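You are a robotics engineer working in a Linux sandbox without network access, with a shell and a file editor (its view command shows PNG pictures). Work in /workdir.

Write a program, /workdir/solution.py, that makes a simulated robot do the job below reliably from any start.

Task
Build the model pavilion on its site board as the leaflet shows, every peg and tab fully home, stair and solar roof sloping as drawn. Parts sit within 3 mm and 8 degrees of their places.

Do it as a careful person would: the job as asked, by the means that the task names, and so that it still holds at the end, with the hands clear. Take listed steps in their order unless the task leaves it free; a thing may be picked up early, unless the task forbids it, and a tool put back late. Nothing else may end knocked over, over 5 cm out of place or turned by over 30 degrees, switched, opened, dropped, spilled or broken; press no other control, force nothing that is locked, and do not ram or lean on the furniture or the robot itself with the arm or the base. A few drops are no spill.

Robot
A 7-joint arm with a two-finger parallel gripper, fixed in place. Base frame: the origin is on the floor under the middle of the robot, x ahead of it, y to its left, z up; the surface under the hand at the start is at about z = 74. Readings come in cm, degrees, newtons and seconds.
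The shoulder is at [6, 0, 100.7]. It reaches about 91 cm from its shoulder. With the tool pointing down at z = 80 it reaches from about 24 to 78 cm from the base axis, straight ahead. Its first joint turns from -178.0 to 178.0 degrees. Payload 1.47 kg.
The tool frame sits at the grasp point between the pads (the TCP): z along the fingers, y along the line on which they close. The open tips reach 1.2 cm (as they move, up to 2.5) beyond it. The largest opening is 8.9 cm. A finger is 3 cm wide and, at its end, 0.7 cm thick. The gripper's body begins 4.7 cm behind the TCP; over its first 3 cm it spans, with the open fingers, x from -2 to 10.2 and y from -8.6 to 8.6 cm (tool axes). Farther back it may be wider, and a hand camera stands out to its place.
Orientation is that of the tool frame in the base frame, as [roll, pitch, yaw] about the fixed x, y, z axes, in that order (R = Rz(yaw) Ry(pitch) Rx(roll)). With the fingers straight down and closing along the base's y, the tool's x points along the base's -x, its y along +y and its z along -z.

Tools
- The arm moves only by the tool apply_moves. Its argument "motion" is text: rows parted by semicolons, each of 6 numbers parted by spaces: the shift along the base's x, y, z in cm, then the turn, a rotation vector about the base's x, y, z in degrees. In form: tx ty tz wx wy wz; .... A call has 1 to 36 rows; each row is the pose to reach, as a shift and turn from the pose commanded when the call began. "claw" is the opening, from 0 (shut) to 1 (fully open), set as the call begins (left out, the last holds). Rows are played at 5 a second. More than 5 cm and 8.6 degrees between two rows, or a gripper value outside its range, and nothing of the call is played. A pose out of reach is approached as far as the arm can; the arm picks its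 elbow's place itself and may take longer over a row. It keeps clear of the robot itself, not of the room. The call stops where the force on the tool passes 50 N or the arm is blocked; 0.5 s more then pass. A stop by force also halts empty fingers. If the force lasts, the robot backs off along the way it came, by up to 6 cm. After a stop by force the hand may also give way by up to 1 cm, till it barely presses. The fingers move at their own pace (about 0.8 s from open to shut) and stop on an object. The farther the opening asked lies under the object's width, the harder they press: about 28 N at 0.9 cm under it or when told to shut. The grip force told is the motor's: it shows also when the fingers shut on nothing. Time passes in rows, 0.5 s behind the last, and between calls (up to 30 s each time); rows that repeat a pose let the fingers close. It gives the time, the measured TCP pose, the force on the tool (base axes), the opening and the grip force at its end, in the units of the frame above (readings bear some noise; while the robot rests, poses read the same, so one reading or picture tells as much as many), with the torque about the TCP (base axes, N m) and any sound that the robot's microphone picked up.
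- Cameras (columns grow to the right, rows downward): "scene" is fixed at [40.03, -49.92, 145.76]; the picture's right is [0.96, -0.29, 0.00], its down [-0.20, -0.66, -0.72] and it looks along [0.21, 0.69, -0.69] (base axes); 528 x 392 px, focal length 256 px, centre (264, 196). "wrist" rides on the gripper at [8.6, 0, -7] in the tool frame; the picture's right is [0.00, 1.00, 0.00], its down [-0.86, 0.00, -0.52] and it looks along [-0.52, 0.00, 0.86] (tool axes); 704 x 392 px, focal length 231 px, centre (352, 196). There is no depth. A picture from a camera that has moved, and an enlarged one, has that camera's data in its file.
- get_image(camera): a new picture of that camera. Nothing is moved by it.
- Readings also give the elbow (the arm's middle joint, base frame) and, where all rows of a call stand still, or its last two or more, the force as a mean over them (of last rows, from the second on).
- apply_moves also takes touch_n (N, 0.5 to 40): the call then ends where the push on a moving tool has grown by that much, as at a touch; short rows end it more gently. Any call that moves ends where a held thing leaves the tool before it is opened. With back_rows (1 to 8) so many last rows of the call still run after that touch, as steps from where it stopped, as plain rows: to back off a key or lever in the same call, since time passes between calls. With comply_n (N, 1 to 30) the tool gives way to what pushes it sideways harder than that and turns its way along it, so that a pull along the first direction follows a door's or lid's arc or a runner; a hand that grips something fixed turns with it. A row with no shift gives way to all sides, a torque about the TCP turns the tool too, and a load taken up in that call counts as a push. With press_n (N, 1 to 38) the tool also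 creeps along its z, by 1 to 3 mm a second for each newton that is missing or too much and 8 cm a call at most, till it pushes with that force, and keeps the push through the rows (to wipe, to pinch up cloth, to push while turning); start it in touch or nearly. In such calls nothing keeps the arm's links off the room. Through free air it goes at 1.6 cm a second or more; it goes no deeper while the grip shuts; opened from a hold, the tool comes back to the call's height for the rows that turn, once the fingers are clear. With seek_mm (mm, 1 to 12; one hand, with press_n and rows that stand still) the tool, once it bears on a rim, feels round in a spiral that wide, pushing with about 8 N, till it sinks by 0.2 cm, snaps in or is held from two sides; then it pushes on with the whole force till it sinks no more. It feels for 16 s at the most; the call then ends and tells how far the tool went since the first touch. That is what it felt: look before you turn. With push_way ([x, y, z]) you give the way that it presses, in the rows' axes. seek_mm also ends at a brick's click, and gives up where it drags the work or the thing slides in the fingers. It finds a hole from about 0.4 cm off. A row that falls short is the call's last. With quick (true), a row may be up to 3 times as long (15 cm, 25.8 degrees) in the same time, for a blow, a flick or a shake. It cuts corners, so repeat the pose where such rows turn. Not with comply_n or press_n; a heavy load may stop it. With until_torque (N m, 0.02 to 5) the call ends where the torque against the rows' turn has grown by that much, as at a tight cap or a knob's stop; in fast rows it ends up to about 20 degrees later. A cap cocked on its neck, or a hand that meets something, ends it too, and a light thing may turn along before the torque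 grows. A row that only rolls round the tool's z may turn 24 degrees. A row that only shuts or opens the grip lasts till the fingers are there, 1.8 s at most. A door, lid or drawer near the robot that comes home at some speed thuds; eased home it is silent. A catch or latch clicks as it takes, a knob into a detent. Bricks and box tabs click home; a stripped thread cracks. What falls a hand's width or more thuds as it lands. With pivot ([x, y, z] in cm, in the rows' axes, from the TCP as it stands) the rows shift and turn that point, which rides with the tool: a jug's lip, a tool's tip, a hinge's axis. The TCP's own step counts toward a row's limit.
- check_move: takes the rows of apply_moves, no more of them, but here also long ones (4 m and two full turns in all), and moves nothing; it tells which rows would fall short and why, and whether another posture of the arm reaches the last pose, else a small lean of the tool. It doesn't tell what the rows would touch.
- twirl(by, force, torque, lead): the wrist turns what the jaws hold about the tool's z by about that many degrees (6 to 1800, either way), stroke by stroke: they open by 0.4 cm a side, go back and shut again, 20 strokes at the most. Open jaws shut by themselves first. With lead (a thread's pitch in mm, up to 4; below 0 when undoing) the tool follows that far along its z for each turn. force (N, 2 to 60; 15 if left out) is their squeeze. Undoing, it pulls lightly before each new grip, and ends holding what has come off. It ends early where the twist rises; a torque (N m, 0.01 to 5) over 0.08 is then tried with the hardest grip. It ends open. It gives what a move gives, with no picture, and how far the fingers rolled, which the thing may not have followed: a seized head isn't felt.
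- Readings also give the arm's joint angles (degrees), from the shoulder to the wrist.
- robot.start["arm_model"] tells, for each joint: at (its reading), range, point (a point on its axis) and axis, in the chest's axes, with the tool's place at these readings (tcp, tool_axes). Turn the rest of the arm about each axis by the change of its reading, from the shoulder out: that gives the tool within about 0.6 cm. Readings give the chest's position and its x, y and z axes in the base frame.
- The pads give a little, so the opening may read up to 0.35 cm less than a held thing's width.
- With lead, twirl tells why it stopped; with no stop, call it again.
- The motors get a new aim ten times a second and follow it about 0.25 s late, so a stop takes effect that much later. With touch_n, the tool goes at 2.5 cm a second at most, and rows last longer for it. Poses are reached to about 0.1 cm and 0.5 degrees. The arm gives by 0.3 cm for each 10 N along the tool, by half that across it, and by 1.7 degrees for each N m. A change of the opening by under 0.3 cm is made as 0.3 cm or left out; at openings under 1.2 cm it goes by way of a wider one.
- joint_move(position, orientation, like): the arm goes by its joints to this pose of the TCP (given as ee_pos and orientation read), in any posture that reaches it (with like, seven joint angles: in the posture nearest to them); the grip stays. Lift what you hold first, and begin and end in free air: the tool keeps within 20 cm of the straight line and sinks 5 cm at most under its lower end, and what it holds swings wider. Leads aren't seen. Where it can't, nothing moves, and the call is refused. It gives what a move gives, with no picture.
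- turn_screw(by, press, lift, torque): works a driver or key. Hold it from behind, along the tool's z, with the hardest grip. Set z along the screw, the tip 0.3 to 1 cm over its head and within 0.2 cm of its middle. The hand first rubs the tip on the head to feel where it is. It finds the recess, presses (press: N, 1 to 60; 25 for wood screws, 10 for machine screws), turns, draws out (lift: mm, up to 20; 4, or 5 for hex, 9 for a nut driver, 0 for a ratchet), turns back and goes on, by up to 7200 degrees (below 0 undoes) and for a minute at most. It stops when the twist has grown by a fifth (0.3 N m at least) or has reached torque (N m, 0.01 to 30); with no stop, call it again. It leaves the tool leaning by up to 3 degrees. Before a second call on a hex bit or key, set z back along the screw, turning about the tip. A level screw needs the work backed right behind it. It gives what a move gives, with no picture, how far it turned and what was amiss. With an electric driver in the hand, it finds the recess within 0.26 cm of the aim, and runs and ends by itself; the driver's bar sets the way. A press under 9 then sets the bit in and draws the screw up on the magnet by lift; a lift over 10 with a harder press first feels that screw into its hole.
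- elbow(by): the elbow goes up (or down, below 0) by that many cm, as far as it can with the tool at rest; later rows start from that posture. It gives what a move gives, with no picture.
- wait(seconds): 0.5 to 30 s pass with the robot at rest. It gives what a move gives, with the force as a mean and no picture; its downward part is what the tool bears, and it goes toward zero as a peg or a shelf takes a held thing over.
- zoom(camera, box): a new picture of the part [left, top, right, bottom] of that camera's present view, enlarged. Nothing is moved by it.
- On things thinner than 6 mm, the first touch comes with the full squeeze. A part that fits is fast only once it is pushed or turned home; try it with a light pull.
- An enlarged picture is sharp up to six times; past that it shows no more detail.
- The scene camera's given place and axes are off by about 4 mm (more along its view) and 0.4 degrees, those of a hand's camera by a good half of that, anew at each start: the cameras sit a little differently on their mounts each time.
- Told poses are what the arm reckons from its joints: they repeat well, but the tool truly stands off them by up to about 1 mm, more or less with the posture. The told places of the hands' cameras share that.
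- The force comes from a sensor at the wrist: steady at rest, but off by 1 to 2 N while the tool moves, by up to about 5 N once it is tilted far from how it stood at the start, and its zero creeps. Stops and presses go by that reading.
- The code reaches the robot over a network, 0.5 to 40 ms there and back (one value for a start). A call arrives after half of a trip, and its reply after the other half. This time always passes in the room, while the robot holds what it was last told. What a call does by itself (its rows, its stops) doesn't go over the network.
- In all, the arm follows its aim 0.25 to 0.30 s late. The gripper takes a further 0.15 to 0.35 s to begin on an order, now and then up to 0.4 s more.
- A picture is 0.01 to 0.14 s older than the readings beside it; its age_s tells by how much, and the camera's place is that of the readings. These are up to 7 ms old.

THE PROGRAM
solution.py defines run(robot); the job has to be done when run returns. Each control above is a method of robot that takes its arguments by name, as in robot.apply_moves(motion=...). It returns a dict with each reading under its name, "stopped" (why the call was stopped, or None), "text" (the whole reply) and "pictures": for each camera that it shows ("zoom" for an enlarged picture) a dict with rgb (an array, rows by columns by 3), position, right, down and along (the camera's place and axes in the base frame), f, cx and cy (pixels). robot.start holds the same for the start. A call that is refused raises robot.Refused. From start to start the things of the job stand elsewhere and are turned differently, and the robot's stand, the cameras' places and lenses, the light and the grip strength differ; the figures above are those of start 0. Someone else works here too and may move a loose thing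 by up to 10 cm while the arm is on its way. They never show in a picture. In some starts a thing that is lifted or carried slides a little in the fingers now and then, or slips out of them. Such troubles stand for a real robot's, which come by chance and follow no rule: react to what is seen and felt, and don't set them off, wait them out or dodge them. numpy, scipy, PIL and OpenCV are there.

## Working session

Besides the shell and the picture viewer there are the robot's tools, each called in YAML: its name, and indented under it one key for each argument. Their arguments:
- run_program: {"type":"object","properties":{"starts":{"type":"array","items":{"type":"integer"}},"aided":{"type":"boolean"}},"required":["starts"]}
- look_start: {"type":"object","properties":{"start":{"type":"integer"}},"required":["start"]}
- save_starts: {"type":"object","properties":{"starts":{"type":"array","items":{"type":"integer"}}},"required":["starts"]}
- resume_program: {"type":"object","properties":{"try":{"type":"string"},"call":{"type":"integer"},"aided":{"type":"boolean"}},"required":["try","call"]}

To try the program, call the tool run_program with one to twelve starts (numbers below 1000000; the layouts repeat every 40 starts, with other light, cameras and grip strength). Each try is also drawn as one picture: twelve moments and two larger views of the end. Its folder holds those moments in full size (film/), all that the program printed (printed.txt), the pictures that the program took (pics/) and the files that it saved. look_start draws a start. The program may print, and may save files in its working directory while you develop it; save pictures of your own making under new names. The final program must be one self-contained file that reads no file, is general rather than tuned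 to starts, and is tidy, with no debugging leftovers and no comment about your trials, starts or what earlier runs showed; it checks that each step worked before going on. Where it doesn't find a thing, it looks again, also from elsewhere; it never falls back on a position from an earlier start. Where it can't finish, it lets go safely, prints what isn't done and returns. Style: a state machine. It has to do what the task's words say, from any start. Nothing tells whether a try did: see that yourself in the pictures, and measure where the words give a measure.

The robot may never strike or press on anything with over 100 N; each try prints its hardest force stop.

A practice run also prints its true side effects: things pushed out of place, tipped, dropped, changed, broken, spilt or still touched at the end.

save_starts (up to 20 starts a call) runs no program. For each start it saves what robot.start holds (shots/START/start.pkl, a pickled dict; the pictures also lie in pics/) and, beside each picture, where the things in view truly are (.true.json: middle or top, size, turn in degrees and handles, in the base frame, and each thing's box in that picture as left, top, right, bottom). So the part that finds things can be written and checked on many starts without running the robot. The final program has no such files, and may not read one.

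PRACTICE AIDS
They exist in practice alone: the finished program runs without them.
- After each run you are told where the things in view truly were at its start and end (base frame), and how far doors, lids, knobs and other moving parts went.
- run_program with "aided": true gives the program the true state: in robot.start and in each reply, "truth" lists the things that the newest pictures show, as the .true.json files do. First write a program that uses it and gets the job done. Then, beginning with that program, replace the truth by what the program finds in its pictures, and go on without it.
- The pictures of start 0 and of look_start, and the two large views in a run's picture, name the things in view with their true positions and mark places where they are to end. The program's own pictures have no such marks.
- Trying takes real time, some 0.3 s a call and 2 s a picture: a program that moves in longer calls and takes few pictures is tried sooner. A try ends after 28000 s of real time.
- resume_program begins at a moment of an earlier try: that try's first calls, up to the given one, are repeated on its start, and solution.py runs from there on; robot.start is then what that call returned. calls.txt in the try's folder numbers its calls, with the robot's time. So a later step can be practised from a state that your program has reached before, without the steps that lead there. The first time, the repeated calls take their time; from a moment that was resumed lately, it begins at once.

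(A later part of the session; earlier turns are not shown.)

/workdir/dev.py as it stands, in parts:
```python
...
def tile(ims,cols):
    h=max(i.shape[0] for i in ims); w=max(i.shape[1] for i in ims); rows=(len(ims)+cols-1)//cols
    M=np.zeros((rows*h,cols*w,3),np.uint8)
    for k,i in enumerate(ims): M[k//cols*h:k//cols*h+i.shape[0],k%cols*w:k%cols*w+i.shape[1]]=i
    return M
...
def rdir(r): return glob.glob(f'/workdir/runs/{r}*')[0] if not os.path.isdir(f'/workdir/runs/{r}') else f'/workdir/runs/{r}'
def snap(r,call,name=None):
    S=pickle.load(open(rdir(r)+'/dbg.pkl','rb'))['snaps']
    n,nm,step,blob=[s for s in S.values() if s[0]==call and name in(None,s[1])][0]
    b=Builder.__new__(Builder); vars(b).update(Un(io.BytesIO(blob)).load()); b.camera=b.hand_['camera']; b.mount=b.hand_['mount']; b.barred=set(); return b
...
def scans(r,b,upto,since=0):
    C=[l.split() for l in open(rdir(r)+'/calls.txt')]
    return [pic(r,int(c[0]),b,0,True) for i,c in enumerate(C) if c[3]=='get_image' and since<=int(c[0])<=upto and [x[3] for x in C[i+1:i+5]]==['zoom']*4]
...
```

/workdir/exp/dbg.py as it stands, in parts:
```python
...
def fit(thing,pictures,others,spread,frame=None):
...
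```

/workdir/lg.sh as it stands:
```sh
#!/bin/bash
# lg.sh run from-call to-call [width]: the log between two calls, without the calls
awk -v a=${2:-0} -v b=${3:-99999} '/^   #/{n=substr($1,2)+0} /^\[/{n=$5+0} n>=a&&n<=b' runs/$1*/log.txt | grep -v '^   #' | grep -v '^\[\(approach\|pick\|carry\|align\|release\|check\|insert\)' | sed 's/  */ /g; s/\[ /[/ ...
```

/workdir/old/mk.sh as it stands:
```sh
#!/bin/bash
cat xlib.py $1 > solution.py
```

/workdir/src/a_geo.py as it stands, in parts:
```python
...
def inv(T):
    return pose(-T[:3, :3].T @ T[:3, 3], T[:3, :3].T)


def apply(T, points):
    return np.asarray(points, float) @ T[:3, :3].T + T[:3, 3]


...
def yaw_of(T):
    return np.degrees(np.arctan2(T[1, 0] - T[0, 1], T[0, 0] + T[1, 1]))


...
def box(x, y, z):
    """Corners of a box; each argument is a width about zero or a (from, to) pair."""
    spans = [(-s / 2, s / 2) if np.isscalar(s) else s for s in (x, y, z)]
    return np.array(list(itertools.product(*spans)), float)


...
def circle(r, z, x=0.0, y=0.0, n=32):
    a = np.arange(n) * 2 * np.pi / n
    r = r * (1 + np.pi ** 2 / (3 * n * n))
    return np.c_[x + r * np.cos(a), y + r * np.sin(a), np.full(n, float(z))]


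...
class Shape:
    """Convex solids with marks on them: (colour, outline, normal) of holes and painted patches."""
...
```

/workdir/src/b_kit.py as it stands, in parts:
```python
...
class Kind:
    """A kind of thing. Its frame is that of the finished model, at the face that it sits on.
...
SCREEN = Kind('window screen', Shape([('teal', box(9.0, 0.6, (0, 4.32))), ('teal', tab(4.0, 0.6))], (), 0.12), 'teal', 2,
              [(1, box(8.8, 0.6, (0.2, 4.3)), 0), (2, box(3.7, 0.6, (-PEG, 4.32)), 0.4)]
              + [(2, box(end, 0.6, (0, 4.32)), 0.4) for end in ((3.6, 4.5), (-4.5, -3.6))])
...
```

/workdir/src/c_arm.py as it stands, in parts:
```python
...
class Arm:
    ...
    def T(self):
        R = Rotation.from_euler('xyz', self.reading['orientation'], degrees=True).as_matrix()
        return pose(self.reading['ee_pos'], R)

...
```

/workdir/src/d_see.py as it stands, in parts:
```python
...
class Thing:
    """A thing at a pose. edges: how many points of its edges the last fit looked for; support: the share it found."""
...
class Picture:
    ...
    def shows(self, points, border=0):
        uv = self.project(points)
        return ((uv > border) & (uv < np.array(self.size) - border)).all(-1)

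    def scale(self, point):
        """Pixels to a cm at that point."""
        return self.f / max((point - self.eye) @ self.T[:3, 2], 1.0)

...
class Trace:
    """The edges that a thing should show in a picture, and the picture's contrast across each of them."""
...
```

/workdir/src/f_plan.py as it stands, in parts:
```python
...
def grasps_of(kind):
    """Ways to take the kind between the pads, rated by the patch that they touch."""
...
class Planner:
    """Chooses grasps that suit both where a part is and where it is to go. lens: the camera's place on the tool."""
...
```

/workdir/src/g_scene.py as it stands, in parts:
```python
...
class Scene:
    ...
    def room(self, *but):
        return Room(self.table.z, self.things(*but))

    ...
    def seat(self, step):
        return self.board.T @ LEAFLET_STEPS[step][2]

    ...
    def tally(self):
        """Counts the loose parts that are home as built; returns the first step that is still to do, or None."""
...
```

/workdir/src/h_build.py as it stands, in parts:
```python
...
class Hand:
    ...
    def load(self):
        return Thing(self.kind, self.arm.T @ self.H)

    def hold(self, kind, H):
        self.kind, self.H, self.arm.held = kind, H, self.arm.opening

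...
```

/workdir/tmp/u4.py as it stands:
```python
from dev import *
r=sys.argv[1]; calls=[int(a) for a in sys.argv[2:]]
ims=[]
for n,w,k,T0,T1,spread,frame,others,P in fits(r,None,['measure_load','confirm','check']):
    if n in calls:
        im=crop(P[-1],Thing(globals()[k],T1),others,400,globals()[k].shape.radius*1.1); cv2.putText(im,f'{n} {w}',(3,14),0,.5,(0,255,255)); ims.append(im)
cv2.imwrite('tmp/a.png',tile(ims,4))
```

```bash
cd /workdir && ./lg.sh 026_start14 645 664 150 | grep fit; python3 tmp/u4.py 026_start14 650 654 659
```

```text
 fit[check] #650 window screen: d=[-0.02 -0.04 0.02] r=[0.24 -0.3 -0.13] sup=0.88 n=333 at [26.92 64.57 78.62] tilt 90.3
 fit[confirm] #654 window screen: d=[-0.08 0.04 0.08] r=[-0.6 -0.34 0.42] sup=0.98 n=194 at [26.84 64.6 78.7] tilt 89.8
 fit[confirm] #654 window screen: d=[-0.08 -0.07 0.03] r=[-1.41 -0.05 0.42] sup=1.00 n=175 at [25.49 60.4 78.63] tilt 91.0
 fit[confirm] #659 window screen: d=[0.09 0.04 -0.07] r=[1.12 -0.15 0.03] sup=0.71 n=447 at [25.58 60.44 78.56] tilt 89.9
 fit[confirm] #659 window screen: d=[0.08 0.05 0.04] r=[1.17 -0.2 0.06] sup=0.95 n=447 at [26.89 64.56 78.59] tilt 90.1
 fit[confirm] #664 window screen: d=[0.08 -0.01 0.08] r=[-0.33 -0.08 -0.22] sup=0.99 n=192 at [26.97 64.55 78.67] tilt 89.9
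 fit[confirm] #664 window screen: d=[0. -0.09 0.03] r=[-1.1 0.6 -0.22] sup=0.99 n=168 at [25.57 60.35 78.6] tilt 91.1
```

View /workdir/tmp/a.png

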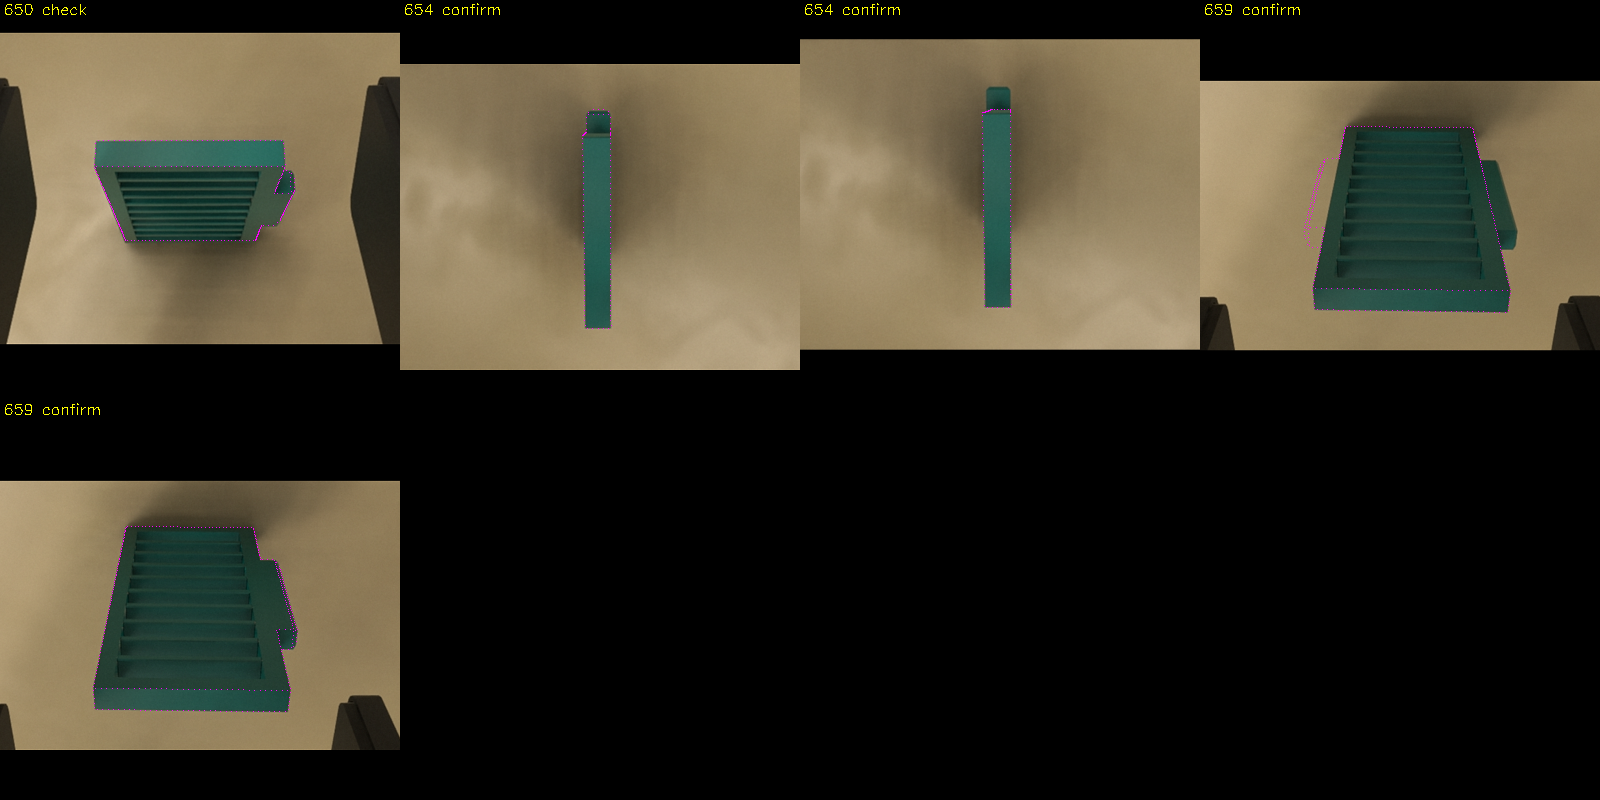

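```bash
cd /workdir && cat > tmp/v9.py <<'E'
from dev import *
b=snap('026_start14',650,'choose'); sc=b.scene; sc.tally(); part=[t for t in sc.loose if t.kind is SCREEN][0]
pl=Planner(b.chain,b.camera[:3,3],sc.room(part)); seat=sc.seat(11); best={}
for g in grasps_of(SCREEN):
    if g.width>1 or g.G[2,2]>0: continue
    a=round(np.degrees(np.arctan2(g.G[0,2],-g.G[2,2])))
    if abs(a) not in (30,45,60) or g.cost>3.2: continue
    s=pl.hold(SCREEN,part.T,g); p=pl.hold(SCREEN,seat,g); k=(a,int(np.sign(g.G[1,1])))
    v=(g.cost+(s.cost if s else 50)+(p.cost if p else 100),g.cost,s and s.cost,p and p.cost)
    if k not in best or v[0]<best[k][0]: best[k]=v
for k in sorted(best): print(k,np.array(best[k],float).round(1))
print(part.T[:3,2],seat[:3,0],seat[:3,3])
E
python3 tmp/v9.py
```

```text
(-60, -1) [55.8  1.   nan  4.8]
(-60, 1) [56.4  1.   nan  5.4]
(-45, -1) [53.8  0.8  nan  3. ]
(-45, 1) [54.3  0.8  nan  3.5]
(-30, -1) [52.4  0.6  nan  1.8]
(-30, 1) [52.8  0.6  nan  2.2]
(30, -1) [52.8  0.6  nan  2.2]
(30, 1) [52.4  0.6  nan  1.8]
(45, -1) [54.3  0.8  nan  3.5]
(45, 1) [53.8  0.8  nan  3. ]
(60, -1) [56.4  1.   nan  5.4]
(60, 1) [55.8  1.   nan  4.8]
[-0.313 -0.95  -0.005] [ 0.707 -0.707 -0.001] [33.815 33.313 80.819]
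```

```bash
cd /workdir && python3 - <<'E'
from dev import *
b=snap('026_start10',225,'search'); P=scans('026_start10',b,305,225)
ims=[cv2.resize(p.rgb[...,::-1],None,fx=.5,fy=.5,interpolation=cv2.INTER_AREA) for p in P[:3]+P[4:7]]
cv2.imwrite('tmp/a.png',tile(ims,2))
E
```

```text
(no output)
```

View /workdir/tmp/a.png

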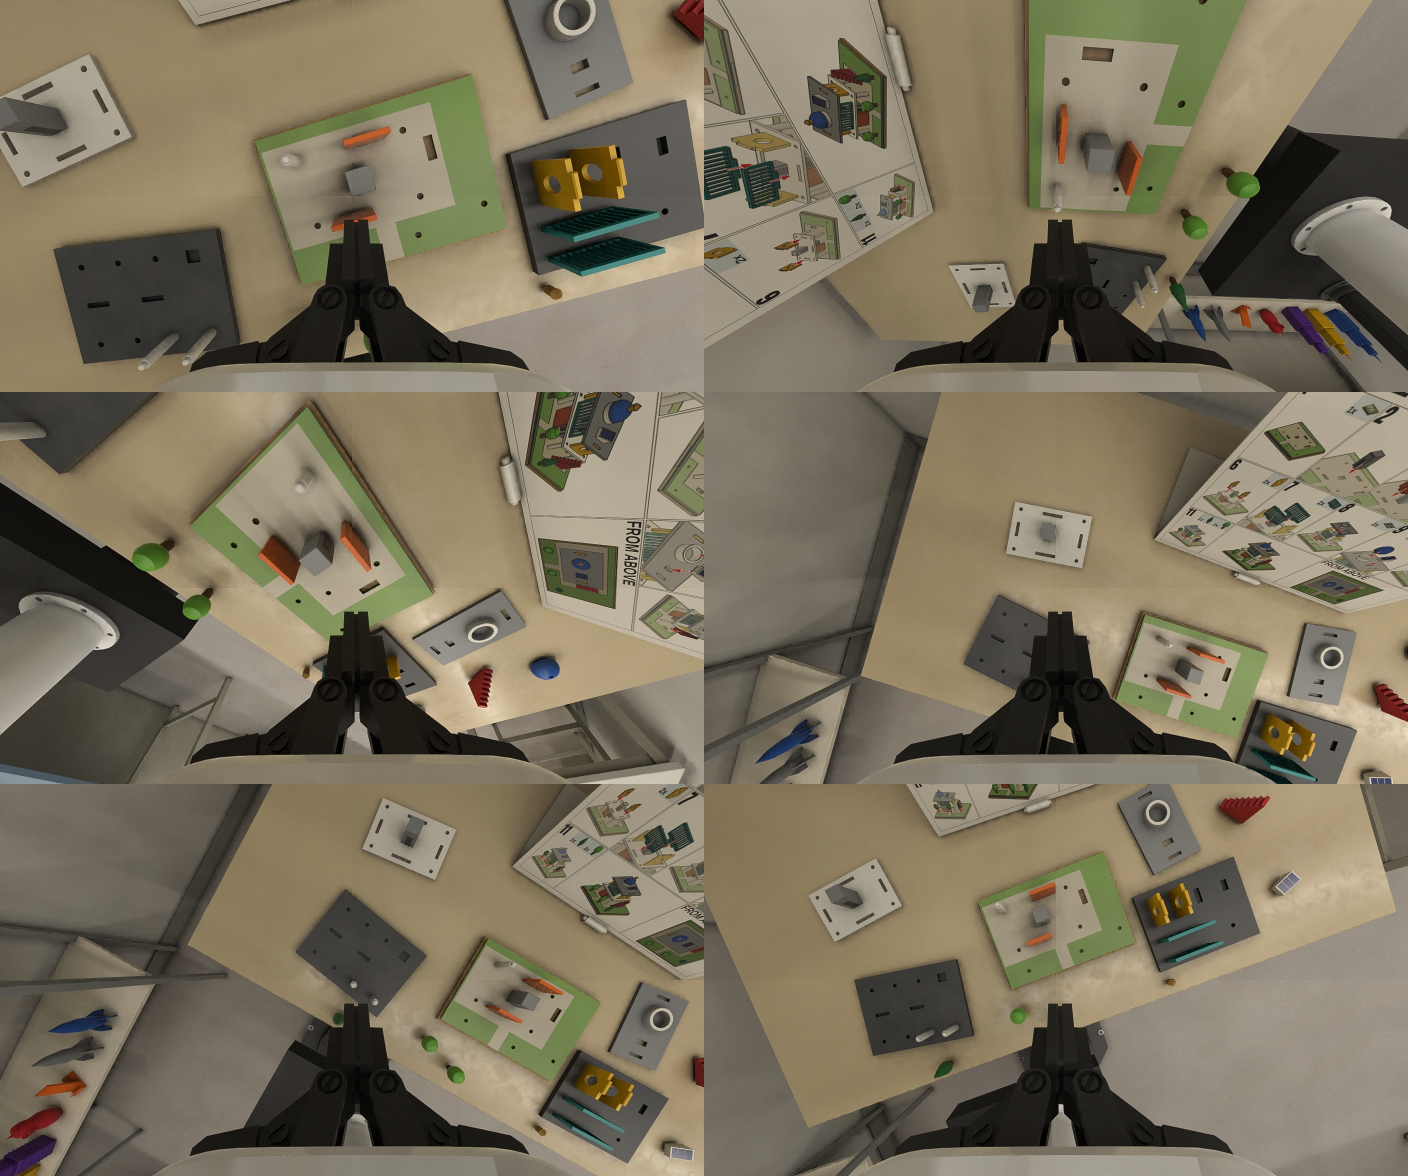

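```bash
cd /workdir && cat > tmp/w1.py <<'E'
from dev import *
ims=[]
for r in sys.argv[1:]:
    S=pickle.load(open(rdir(r)+'/dbg.pkl','rb'))['snaps']; c=[s[0] for s in S.values() if s[1]=='take_stock'][0]
    b=snap(r,c,'take_stock'); P=scans(r,b,c); L=b.scene.leaflet
    if L is None: print(r,'none'); continue
    t0=time.time(); F=fit(L,P,[],np.array([1,1,0.05,0.2,0.2,2.5]),L.T); F=fit(F,P,[],np.array([.3,.3,0.05,0.2,0.2,.6]),F.T)
    d=inv(L.T)@F.T; print(r,len(P),d[:3,3],'%.1f'%yaw_of(d),'sup %.2f n %.0f'%(F.support,F.edges),'%.0fs'%(time.time()-t0))
    p=max(P,key=lambda p:p.shows(apply(L.T,box(42,(0,1),(0,8)))).sum()+p.scale(L.T[:3,3])/100)
    im=p.rgb[...,::-1].copy()
    for t,col in ((L,(255,0,0)),(F,(255,0,255))):
        for u,v in Trace(t,p,[],0).uv: cv2.circle(im,(int(u),int(v)),2,col,-1)
    ims.append(cv2.resize(im,None,fx=.55,fy=.55,interpolation=cv2.INTER_AREA))
cv2.imwrite('tmp/a.png',tile(ims[:4],2))
E
python3 tmp/w1.py 026_start10 026_start11 026_start14 022_start7 022_start3 022_start6 022_start9 021_start0 021_start2 021_start8 021_start13
```

```text
026_start10 12 [-0.244  0.699 -0.033] 0.1 sup 0.54 n 512 0s
026_start11 13 [-0.739  0.3   -0.153] 0.7 sup 0.50 n 809 0s
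026_start14 12 [-0.589  0.766  0.053] -0.4 sup 0.44 n 446 0s
022_start7 12 [-0.34   0.679 -0.014] 0.1 sup 0.61 n 525 0s
022_start3 11 [-0.435 -0.077 -0.016] -1.0 sup 0.58 n 450 0s
022_start6 12 [0.783 0.243 0.123] 0.3 sup 0.69 n 357 0s
022_start9 12 [-0.356 -0.119  0.094] -0.6 sup 0.45 n 749 0s
021_start0 12 [-0.363  0.431  0.07 ] 0.5 sup 0.60 n 422 0s
021_start2 12 [-0.52   0.266 -0.067] -0.7 sup 0.69 n 357 0s
021_start8 12 [-0.559  0.994  0.174] -1.1 sup 0.58 n 422 0s
021_start13 13 [-0.886  0.142  0.093] -0.9 sup 0.55 n 456 0s
```

View /workdir/tmp/a.png

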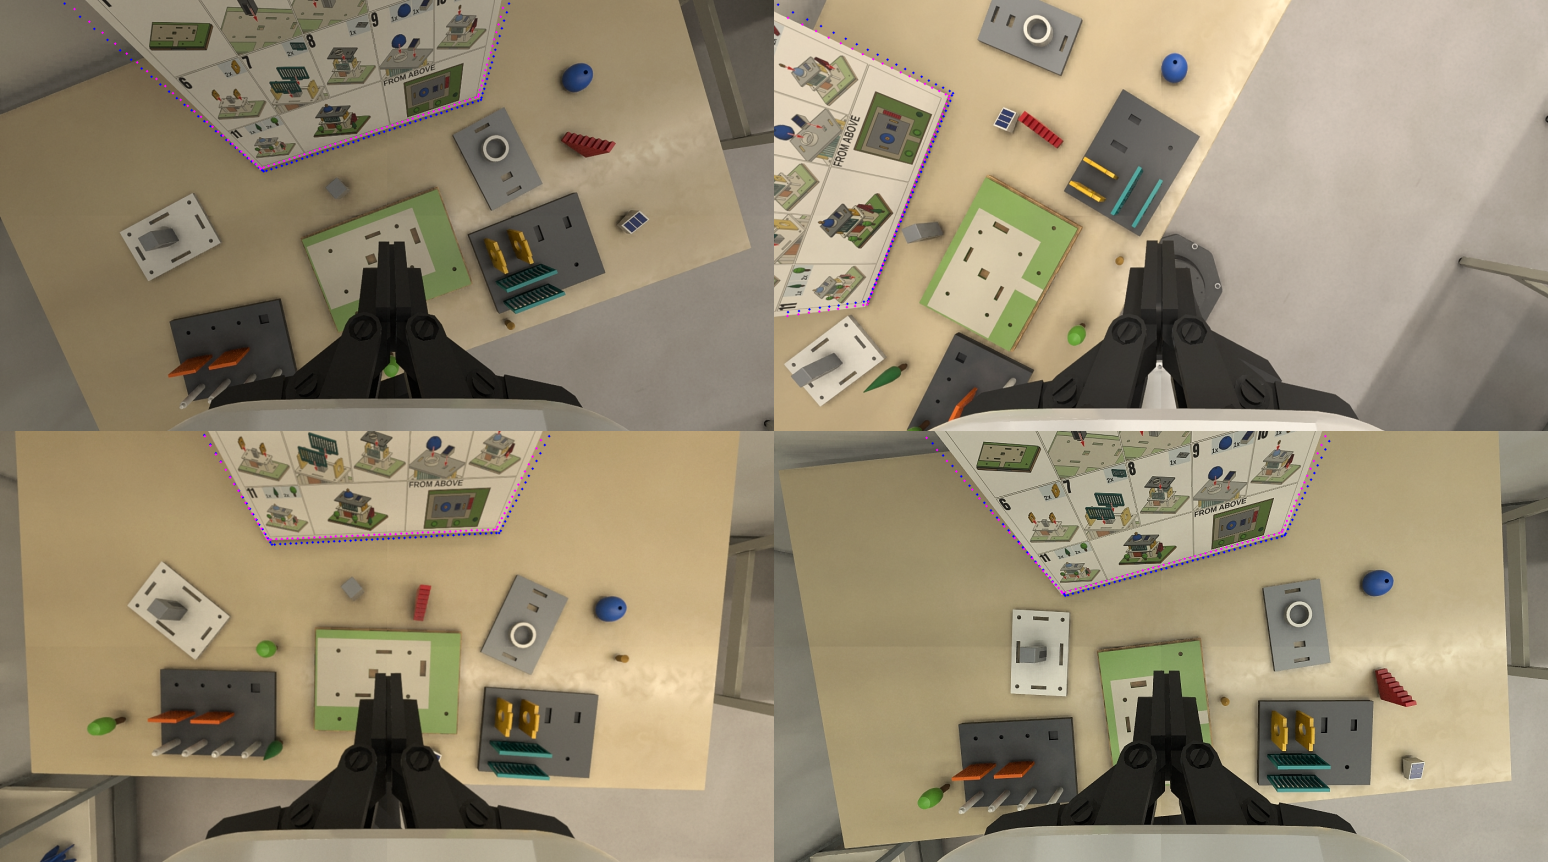

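```bash
cd /workdir && python3 - <<'E'
from dev import *
for s in (10,14):
    print([x for x in json.load(open(f'shots/{s}/pics/000_scene.true.json'))['things'] if 'leaf' in x['name']])
D=[]
for r in '026_start10 026_start14 022_start7 022_start3 022_start9 021_start8'.split():
    S=pickle.load(open(rdir(r)+'/dbg.pkl','rb'))['snaps']; c=[s[0] for s in S.values() if s[1]=='take_stock'][0]
    b=snap(r,c,'take_stock'); D.append((b.scene.leaflet.T,scans(r,b,c)))
for w in (41.2,41.6,42,42.4):
  out=[]
  for lean in (20,22,23.5,25,27):
    y,z=29.7*np.sin(np.radians(lean)),29.7*np.cos(np.radians(lean))
    K=Kind('l',Shape([('paper',np.vstack([box(w,(0,0.1),(0,0.01)),box(w,(y,y+.1),(z-.01,z))]))],spacing=1.0),'paper'); s=[]
    for T,P in D:
        F=fit(Thing(K,T),P,[],np.array([1,1,0.05,0.1,0.1,2.5]),T); F=fit(F,P,[],np.array([.3,.3,0.05,0.1,0.1,.6]),F.T); s.append(F.support)
    out.append(np.mean(s))
  print(w,np.array(out))
E
```

```text
[]
[]
41.2 [0.541 0.544 0.545 0.58  0.623]
41.6 [0.513 0.513 0.545 0.565 0.598]
42 [0.515 0.534 0.549 0.546 0.58 ]
42.4 [0.516 0.522 0.535 0.544 0.548]
```

```bash
cd /workdir && ls && wc -l src/* && cat mk.sh sm.sh lg.sh cl.sh && cat exp/dbg.py
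```

```text
cl.sh
dev.py
exp
lg.sh
log.txt
mk.sh
mont.py
old
pics
runs
shots
sm.sh
solution.py
src
start0
tmp
    19 src/0_head.py
   208 src/a_geo.py
   208 src/b_kit.py
   168 src/c_arm.py
   315 src/d_see.py
   254 src/e_find.py
   275 src/f_plan.py
   207 src/g_scene.py
   437 src/h_build.py
  2091 total
#!/bin/bash
# usage: mk.sh [stop step] [run dir] [snapshot call]     (no arguments: the final program)
if [ -z "$1" ]; then cat src/*.py > solution.py; exit; fi
cat src/*.py exp/dbg.py > solution.py
echo "STOP=$1" >> solution.py
if [ -z "$2" ]; then echo "RESUME=None" >> solution.py; else python3 - "$2" "$3" "$4" >> solution.py <<'PY'
import pickle,sys,base64
S=pickle.load(open(f'runs/{sys.argv[1]}/dbg.pkl','rb'))['snaps']
n,name,step,blob=[s for s in S.values() if s[0]==int(sys.argv[2]) and (not sys.argv[3] or s[1]==sys.argv[3])][0]
print('RESUME=',(n,name,base64.b64encode(blob).decode()))
PY
fi
#!/bin/bash
# sm.sh run step-from step-to [width]: the log of some steps, without calls and good fits
awk -v a=$2 -v b=$3 '/^\[/{s=$3} s>=a&&s<=b' runs/$1*/log.txt | grep -v '^   #' | grep -v '^\[\(approach\|pick\|carry\|align\|release\|check\|insert\)' | grep -v 'fit\[.*sup=\(0.[89]\|1.0\)' | grep -v 'verify\[.*sup 0.[789].*off \[0.[01]' | grep -v 'gone\[find_parts' | sed 's/  */ /g; s/\[ /[/g; s/ \]/]/g; s/stopped in row//; s/; the commanded pose is//' | cut -c1-${4:-165}
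#!/bin/bash
# lg.sh run from-call to-call [width]: the log between two calls, without the calls
awk -v a=${2:-0} -v b=${3:-99999} '/^   #/{n=substr($1,2)+0} /^\[/{n=$5+0} n>=a&&n<=b' runs/$1*/log.txt | grep -v '^   #' | grep -v '^\[\(approach\|pick\|carry\|align\|release\|check\|insert\)' | sed 's/  */ /g; s/\[ /[/g; s/ \]/]/g' | cut -c1-${4:-150}
#!/bin/bash
# cl.sh run from-call to-call: the calls
awk -v a=$2 -v b=$3 '/^   #/{n=substr($1,2)+0; if(n>=a&&n<=b)print}' runs/$1*/log.txt | sed 's/  */ /g; s/apply_moves//; s/the force on the tool changed.*/touch/; s/stopped in //' | cut -c1-230


# ======== development wrapper (not part of the final program)
import pickle,time,traceback,sys,base64
np.set_printoptions(suppress=True,precision=2,linewidth=200)
KN={k:n for n,k in list(globals().items()) if isinstance(k,Kind) and n.isupper()}
LOG=open('log.txt','w'); T0=time.time()
def log(*a): print(*a,file=LOG,flush=True)
class Spy:
    def __init__(s,r): s._r=r; s.start=r.start; s.Refused=r.Refused; s.n=0; s.t=0; s.drop=None
    def __getattr__(s,name):
        def call(**k):
            if name=='apply_moves' and s.drop and k['motion'].count(';')>3:
                rows=k['motion'].split(';'); n=max(1,int(len(rows)*s.drop.pop(0))); s.drop=None
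                r=s._r.apply_moves(motion=';'.join(rows[:n])); s._r.apply_moves(motion='0 0 0 0 0 0',claw=min(1,(r['width']+1)/8.88))
                r=s._r.apply_moves(motion='0 0 0 0 0 0',claw=0); s.n+=3; r['stopped']='made drop'; log('  !! made drop',r['ee_pos']); return r
            try: r=getattr(s._r,name)(**k); s.n+=1
            except s.Refused as e: log('  !! refused',name,str(e)[:150]); s.n+=1; raise
            if r.get('stopped') and 'as much as was asked' not in r['stopped']: log('  !! stop',f'#{s.n}',r['stopped'][:70],r['ee_pos'])
            if 'out of reach' in r.get('text',''): log('  !! short',f'#{s.n}',r['text'].split('arm can:')[-1][:90].strip(),r['joint angles'])
            if 'ee_pos' in r:
                s.t=r['t']
                m=k.get('motion',''); kk={a:b for a,b in k.items() if a not in('motion','like','position','orientation')}
                log(f"   #{s.n} {name} n={m.count(';')+1} last=[{' '.join('%.2f'%float(v) for v in m.split(';')[-1].split())}] {kk} -> p={r['ee_pos']} o={r['orientation']} F={r['contact_force']} w={r['width']} g={r['grip_force']} el={r['elbow'][2]} q={[round(a) for a in r['joint angles']]}", ('STOP '+str(r['stopped'])) if r['stopped'] else '', *[l for l in r['text'].split('\n') if 'sound' in l.lower() or 'heard' in l.lower() or 'short' in l.lower()])
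            return r
        return call
SPY=None; SHEET=[]
def crop(p,t,things,size=260):
    c=p.project(t.middle); h=(t.kind.shape.radius*1.15+0.5)*p.scale(t.middle); k=size/2/h
    M=np.array([[k,0,size/2-k*c[0]+0.5*k-0.5],[0,k,size/2-k*c[1]+0.5*k-0.5]])
    im=cv2.warpAffine(np.clip(p.rgb,0,255).astype(np.uint8)[...,::-1].copy(),M,(size,size),flags=cv2.INTER_LINEAR)
    for u,v in (Trace(t,p,things,0.1).uv-c)*k+size/2:
        if 0<=u<size and 0<=v<size: im[int(v),int(u)]=(255,0,255)
    return im
_fit=fit
def fit(thing,pictures,others,spread,frame=None):
    r=_fit(thing,pictures,others,spread,frame)
    who=sys._getframe(1).f_code.co_name
    if who=='<listcomp>': who=sys._getframe(2).f_code.co_name
    if who not in('refined','calibrated','verify','review'):
        d=offset(r.T,thing.T)
        if frame is not None: d=np.r_[frame[:3,:3].T@(apply(r.T@inv(thing.T),frame[:3,3])-frame[:3,3]),frame[:3,:3].T@d[3:]]
        log(f"  fit[{who}] #{SPY.n} {thing.kind.name}: d={d[:3]} r={np.degrees(d[3:])} sup={r.support:.2f} n={r.edges:.0f} at {r.T[:3,3]} tilt {tilt_of(r.T):.1f}")
        im=crop(pictures[0 if thing.kind.shape.radius>7 else -1],r,[o for o in others if o is not thing])
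        cv2.putText(im,f'{SPY.n} {who} {r.support:.2f}',(2,12),0,0.42,(0,255,255),1); SHEET.append(im)
        FITS.append((SPY.n,who,KN.get(thing.kind),thing.T,r.T,spread,frame,[(KN[o.kind],o.T) for o in others if o is not thing],[(p.T,p.tool,p.opening,p.f,p.centre) for p in pictures]))
    return r
FITS=[]
_find=Finder.find
def find(s,kind,*a,**k):
    t0=time.time(); t,m=_find(s,kind,*a,**k)
    log(f"  find {kind.name}: {m:.2f}",*(() if t is None else (t.middle,f'yaw {yaw_of(t.T):.0f} tilt {tilt_of(t.T):.0f} sup {t.support:.2f}')),f'{time.time()-t0:.1f}s'); return t,m
Finder.find=find
_ver=Scene.verify
def verify(s,t,pictures,*a):
    r=_ver(s,t,pictures,*a); who=sys._getframe(1).f_code.co_name
    if r is None: log(f"  !! gone[{who}] #{SPY.n} {t.kind.name} {t.middle}")
    elif r.edges and (r.support<0.75 or apart(t.kind,t.T,r.T)[0]>0.25): log(f"  verify[{who}] #{SPY.n} {t.kind.name} sup {r.support:.2f} off",np.array(apart(t.kind,t.T,r.T)))
    return r
Scene.verify=verify
class Pk(pickle.Pickler):
    def persistent_id(s,o):
        if isinstance(o,Kind): return KN[o]
        if isinstance(o,type) and o.__name__ in('Thing','Scene','Table','Hold','Grasp','Chain'): return o.__name__
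class Un(pickle.Unpickler):
    def persistent_load(s,n): return globals()[n]
import io
def dump(b):
    d={k:v for k,v in vars(b).items() if k not in('hand','arm','views','barred')}
    d['hand_']={k:v for k,v in vars(b.hand).items() if k not in('robot','arm')}; d['held_']=b.arm.held
    f=io.BytesIO(); Pk(f).dump(d); return f.getvalue()
DROPS={}; DROPP=0; SEED=0; SCEN=None
def run(robot):
    global SPY
    SPY=Spy(robot); snaps={}; events=[]
    if RESUME:
        n,name,blob=RESUME; b=Builder.__new__(Builder); vars(b).update(Un(io.BytesIO(base64.b64decode(blob))).load()); SPY.n=n
        b.hand=Hand.__new__(Hand); vars(b.hand).update(b.hand_); b.hand.robot=SPY; b.barred=set(); b.tries=Counter()
        b.views=[]; b.arm=b.hand.arm=Arm.__new__(Arm); b.arm.robot=SPY; b.arm.chain=b.chain; b.arm.held=b.held_
        b.arm.reading=robot.start if 'ee_pos' in robot.start else SPY.wait(seconds=0.5); b.arm.aim=b.arm.T; state=getattr(b,name)
    else:
        b=Builder(SPY); state=b.survey
    rng=np.random.default_rng([SEED,int(abs(robot.start.get('ee_pos',[0])[0])*100),int(robot.start['pictures']['wrist']['rgb'].sum()) if 'wrist' in robot.start.get('pictures',{}) else 0])
    drops={k:[rng.uniform(0.1,1.1)] for k in range(20) if rng.random()<DROPP}
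    script=SCEN and SCEN(b)
    drops.update({k:list(v) for k,v in DROPS.items()})
    try:
        while state is not None:
            if SCEN and state==b.choose:
                state=next(script,None)
                if state is None: break
            was=state.__name__
            if was=='approach' and b.step>=STOP: break
            log(f"[{was}] step {b.step} call {SPY.n} t={SPY.t:.0f} real={time.time()-T0:.0f}")
            snaps[len(snaps)]=(SPY.n,was,b.step,dump(b))
            if was in('recover','back_off','set_aside','search','lay_down','drag'): events.append(f'{b.step}:{was[:4]}')
            SPY.drop=drops.get(b.step) if was=='carry' and b.seating else None
            n0=SPY.n; state=b.do(state)
            if was=='insert' and b.hand.H is not None:
                P=b.hand.load.T; d=offset(P,aligned(b.part.kind,b.scene.seat(b.step),P)); log('  == seated',b.part.kind.name,d[:3],np.degrees(d[3:]),'in tool',b.arm.T[:3,:3].T@d[:3],'calls',SPY.n-n0,'->',state and state.__name__)
                if SPY.n-n0>8: events.append(f'{b.step}:hops{(SPY.n-n0)//3}')
            if was=='calibrate': log('  mount',b.hand.mount[:3,3],np.degrees(rotvec(b.hand.mount[:3,:3])),'board',b.scene.board.T[:3,3],yaw_of(b.scene.board.T))
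            if was=='choose' and state==b.approach:
                log('  grasp',b.part.kind.name,'G',b.take.grasp.G[:3,3],'z',b.take.grasp.G[:3,2],'w %.1f'%b.take.grasp.width,'costs %.2f %.2f %.2f'%(b.take.grasp.cost,b.take.cost,b.put.cost),'play',b.take.play,b.put.play,'lean %.0f>%.0f'%tuple(angle_between(h.tool[:3,2],-Z) for h in (b.take,b.put)),'seat' if b.seating else f'rest {b.put.T[:3,3]} {-b.put.T[2,:3]}')
    except Exception:
        log(traceback.format_exc()); print(traceback.format_exc()[-600:])
    print('built',len(b.scene.built),'real %.0f s'%(time.time()-T0),*events)
    pickle.dump(dict(snaps=snaps,fits=FITS),open('dbg.pkl','wb'))
    for i in range(0,len(SHEET),35):
        S=SHEET[i:i+35]; S+=[S[0]*0]*(-len(S)%7)
        cv2.imwrite(f'sheet{i//35}.jpg',np.vstack([np.hstack(S[j:j+7]) for j in range(0,len(S),7)]))
```

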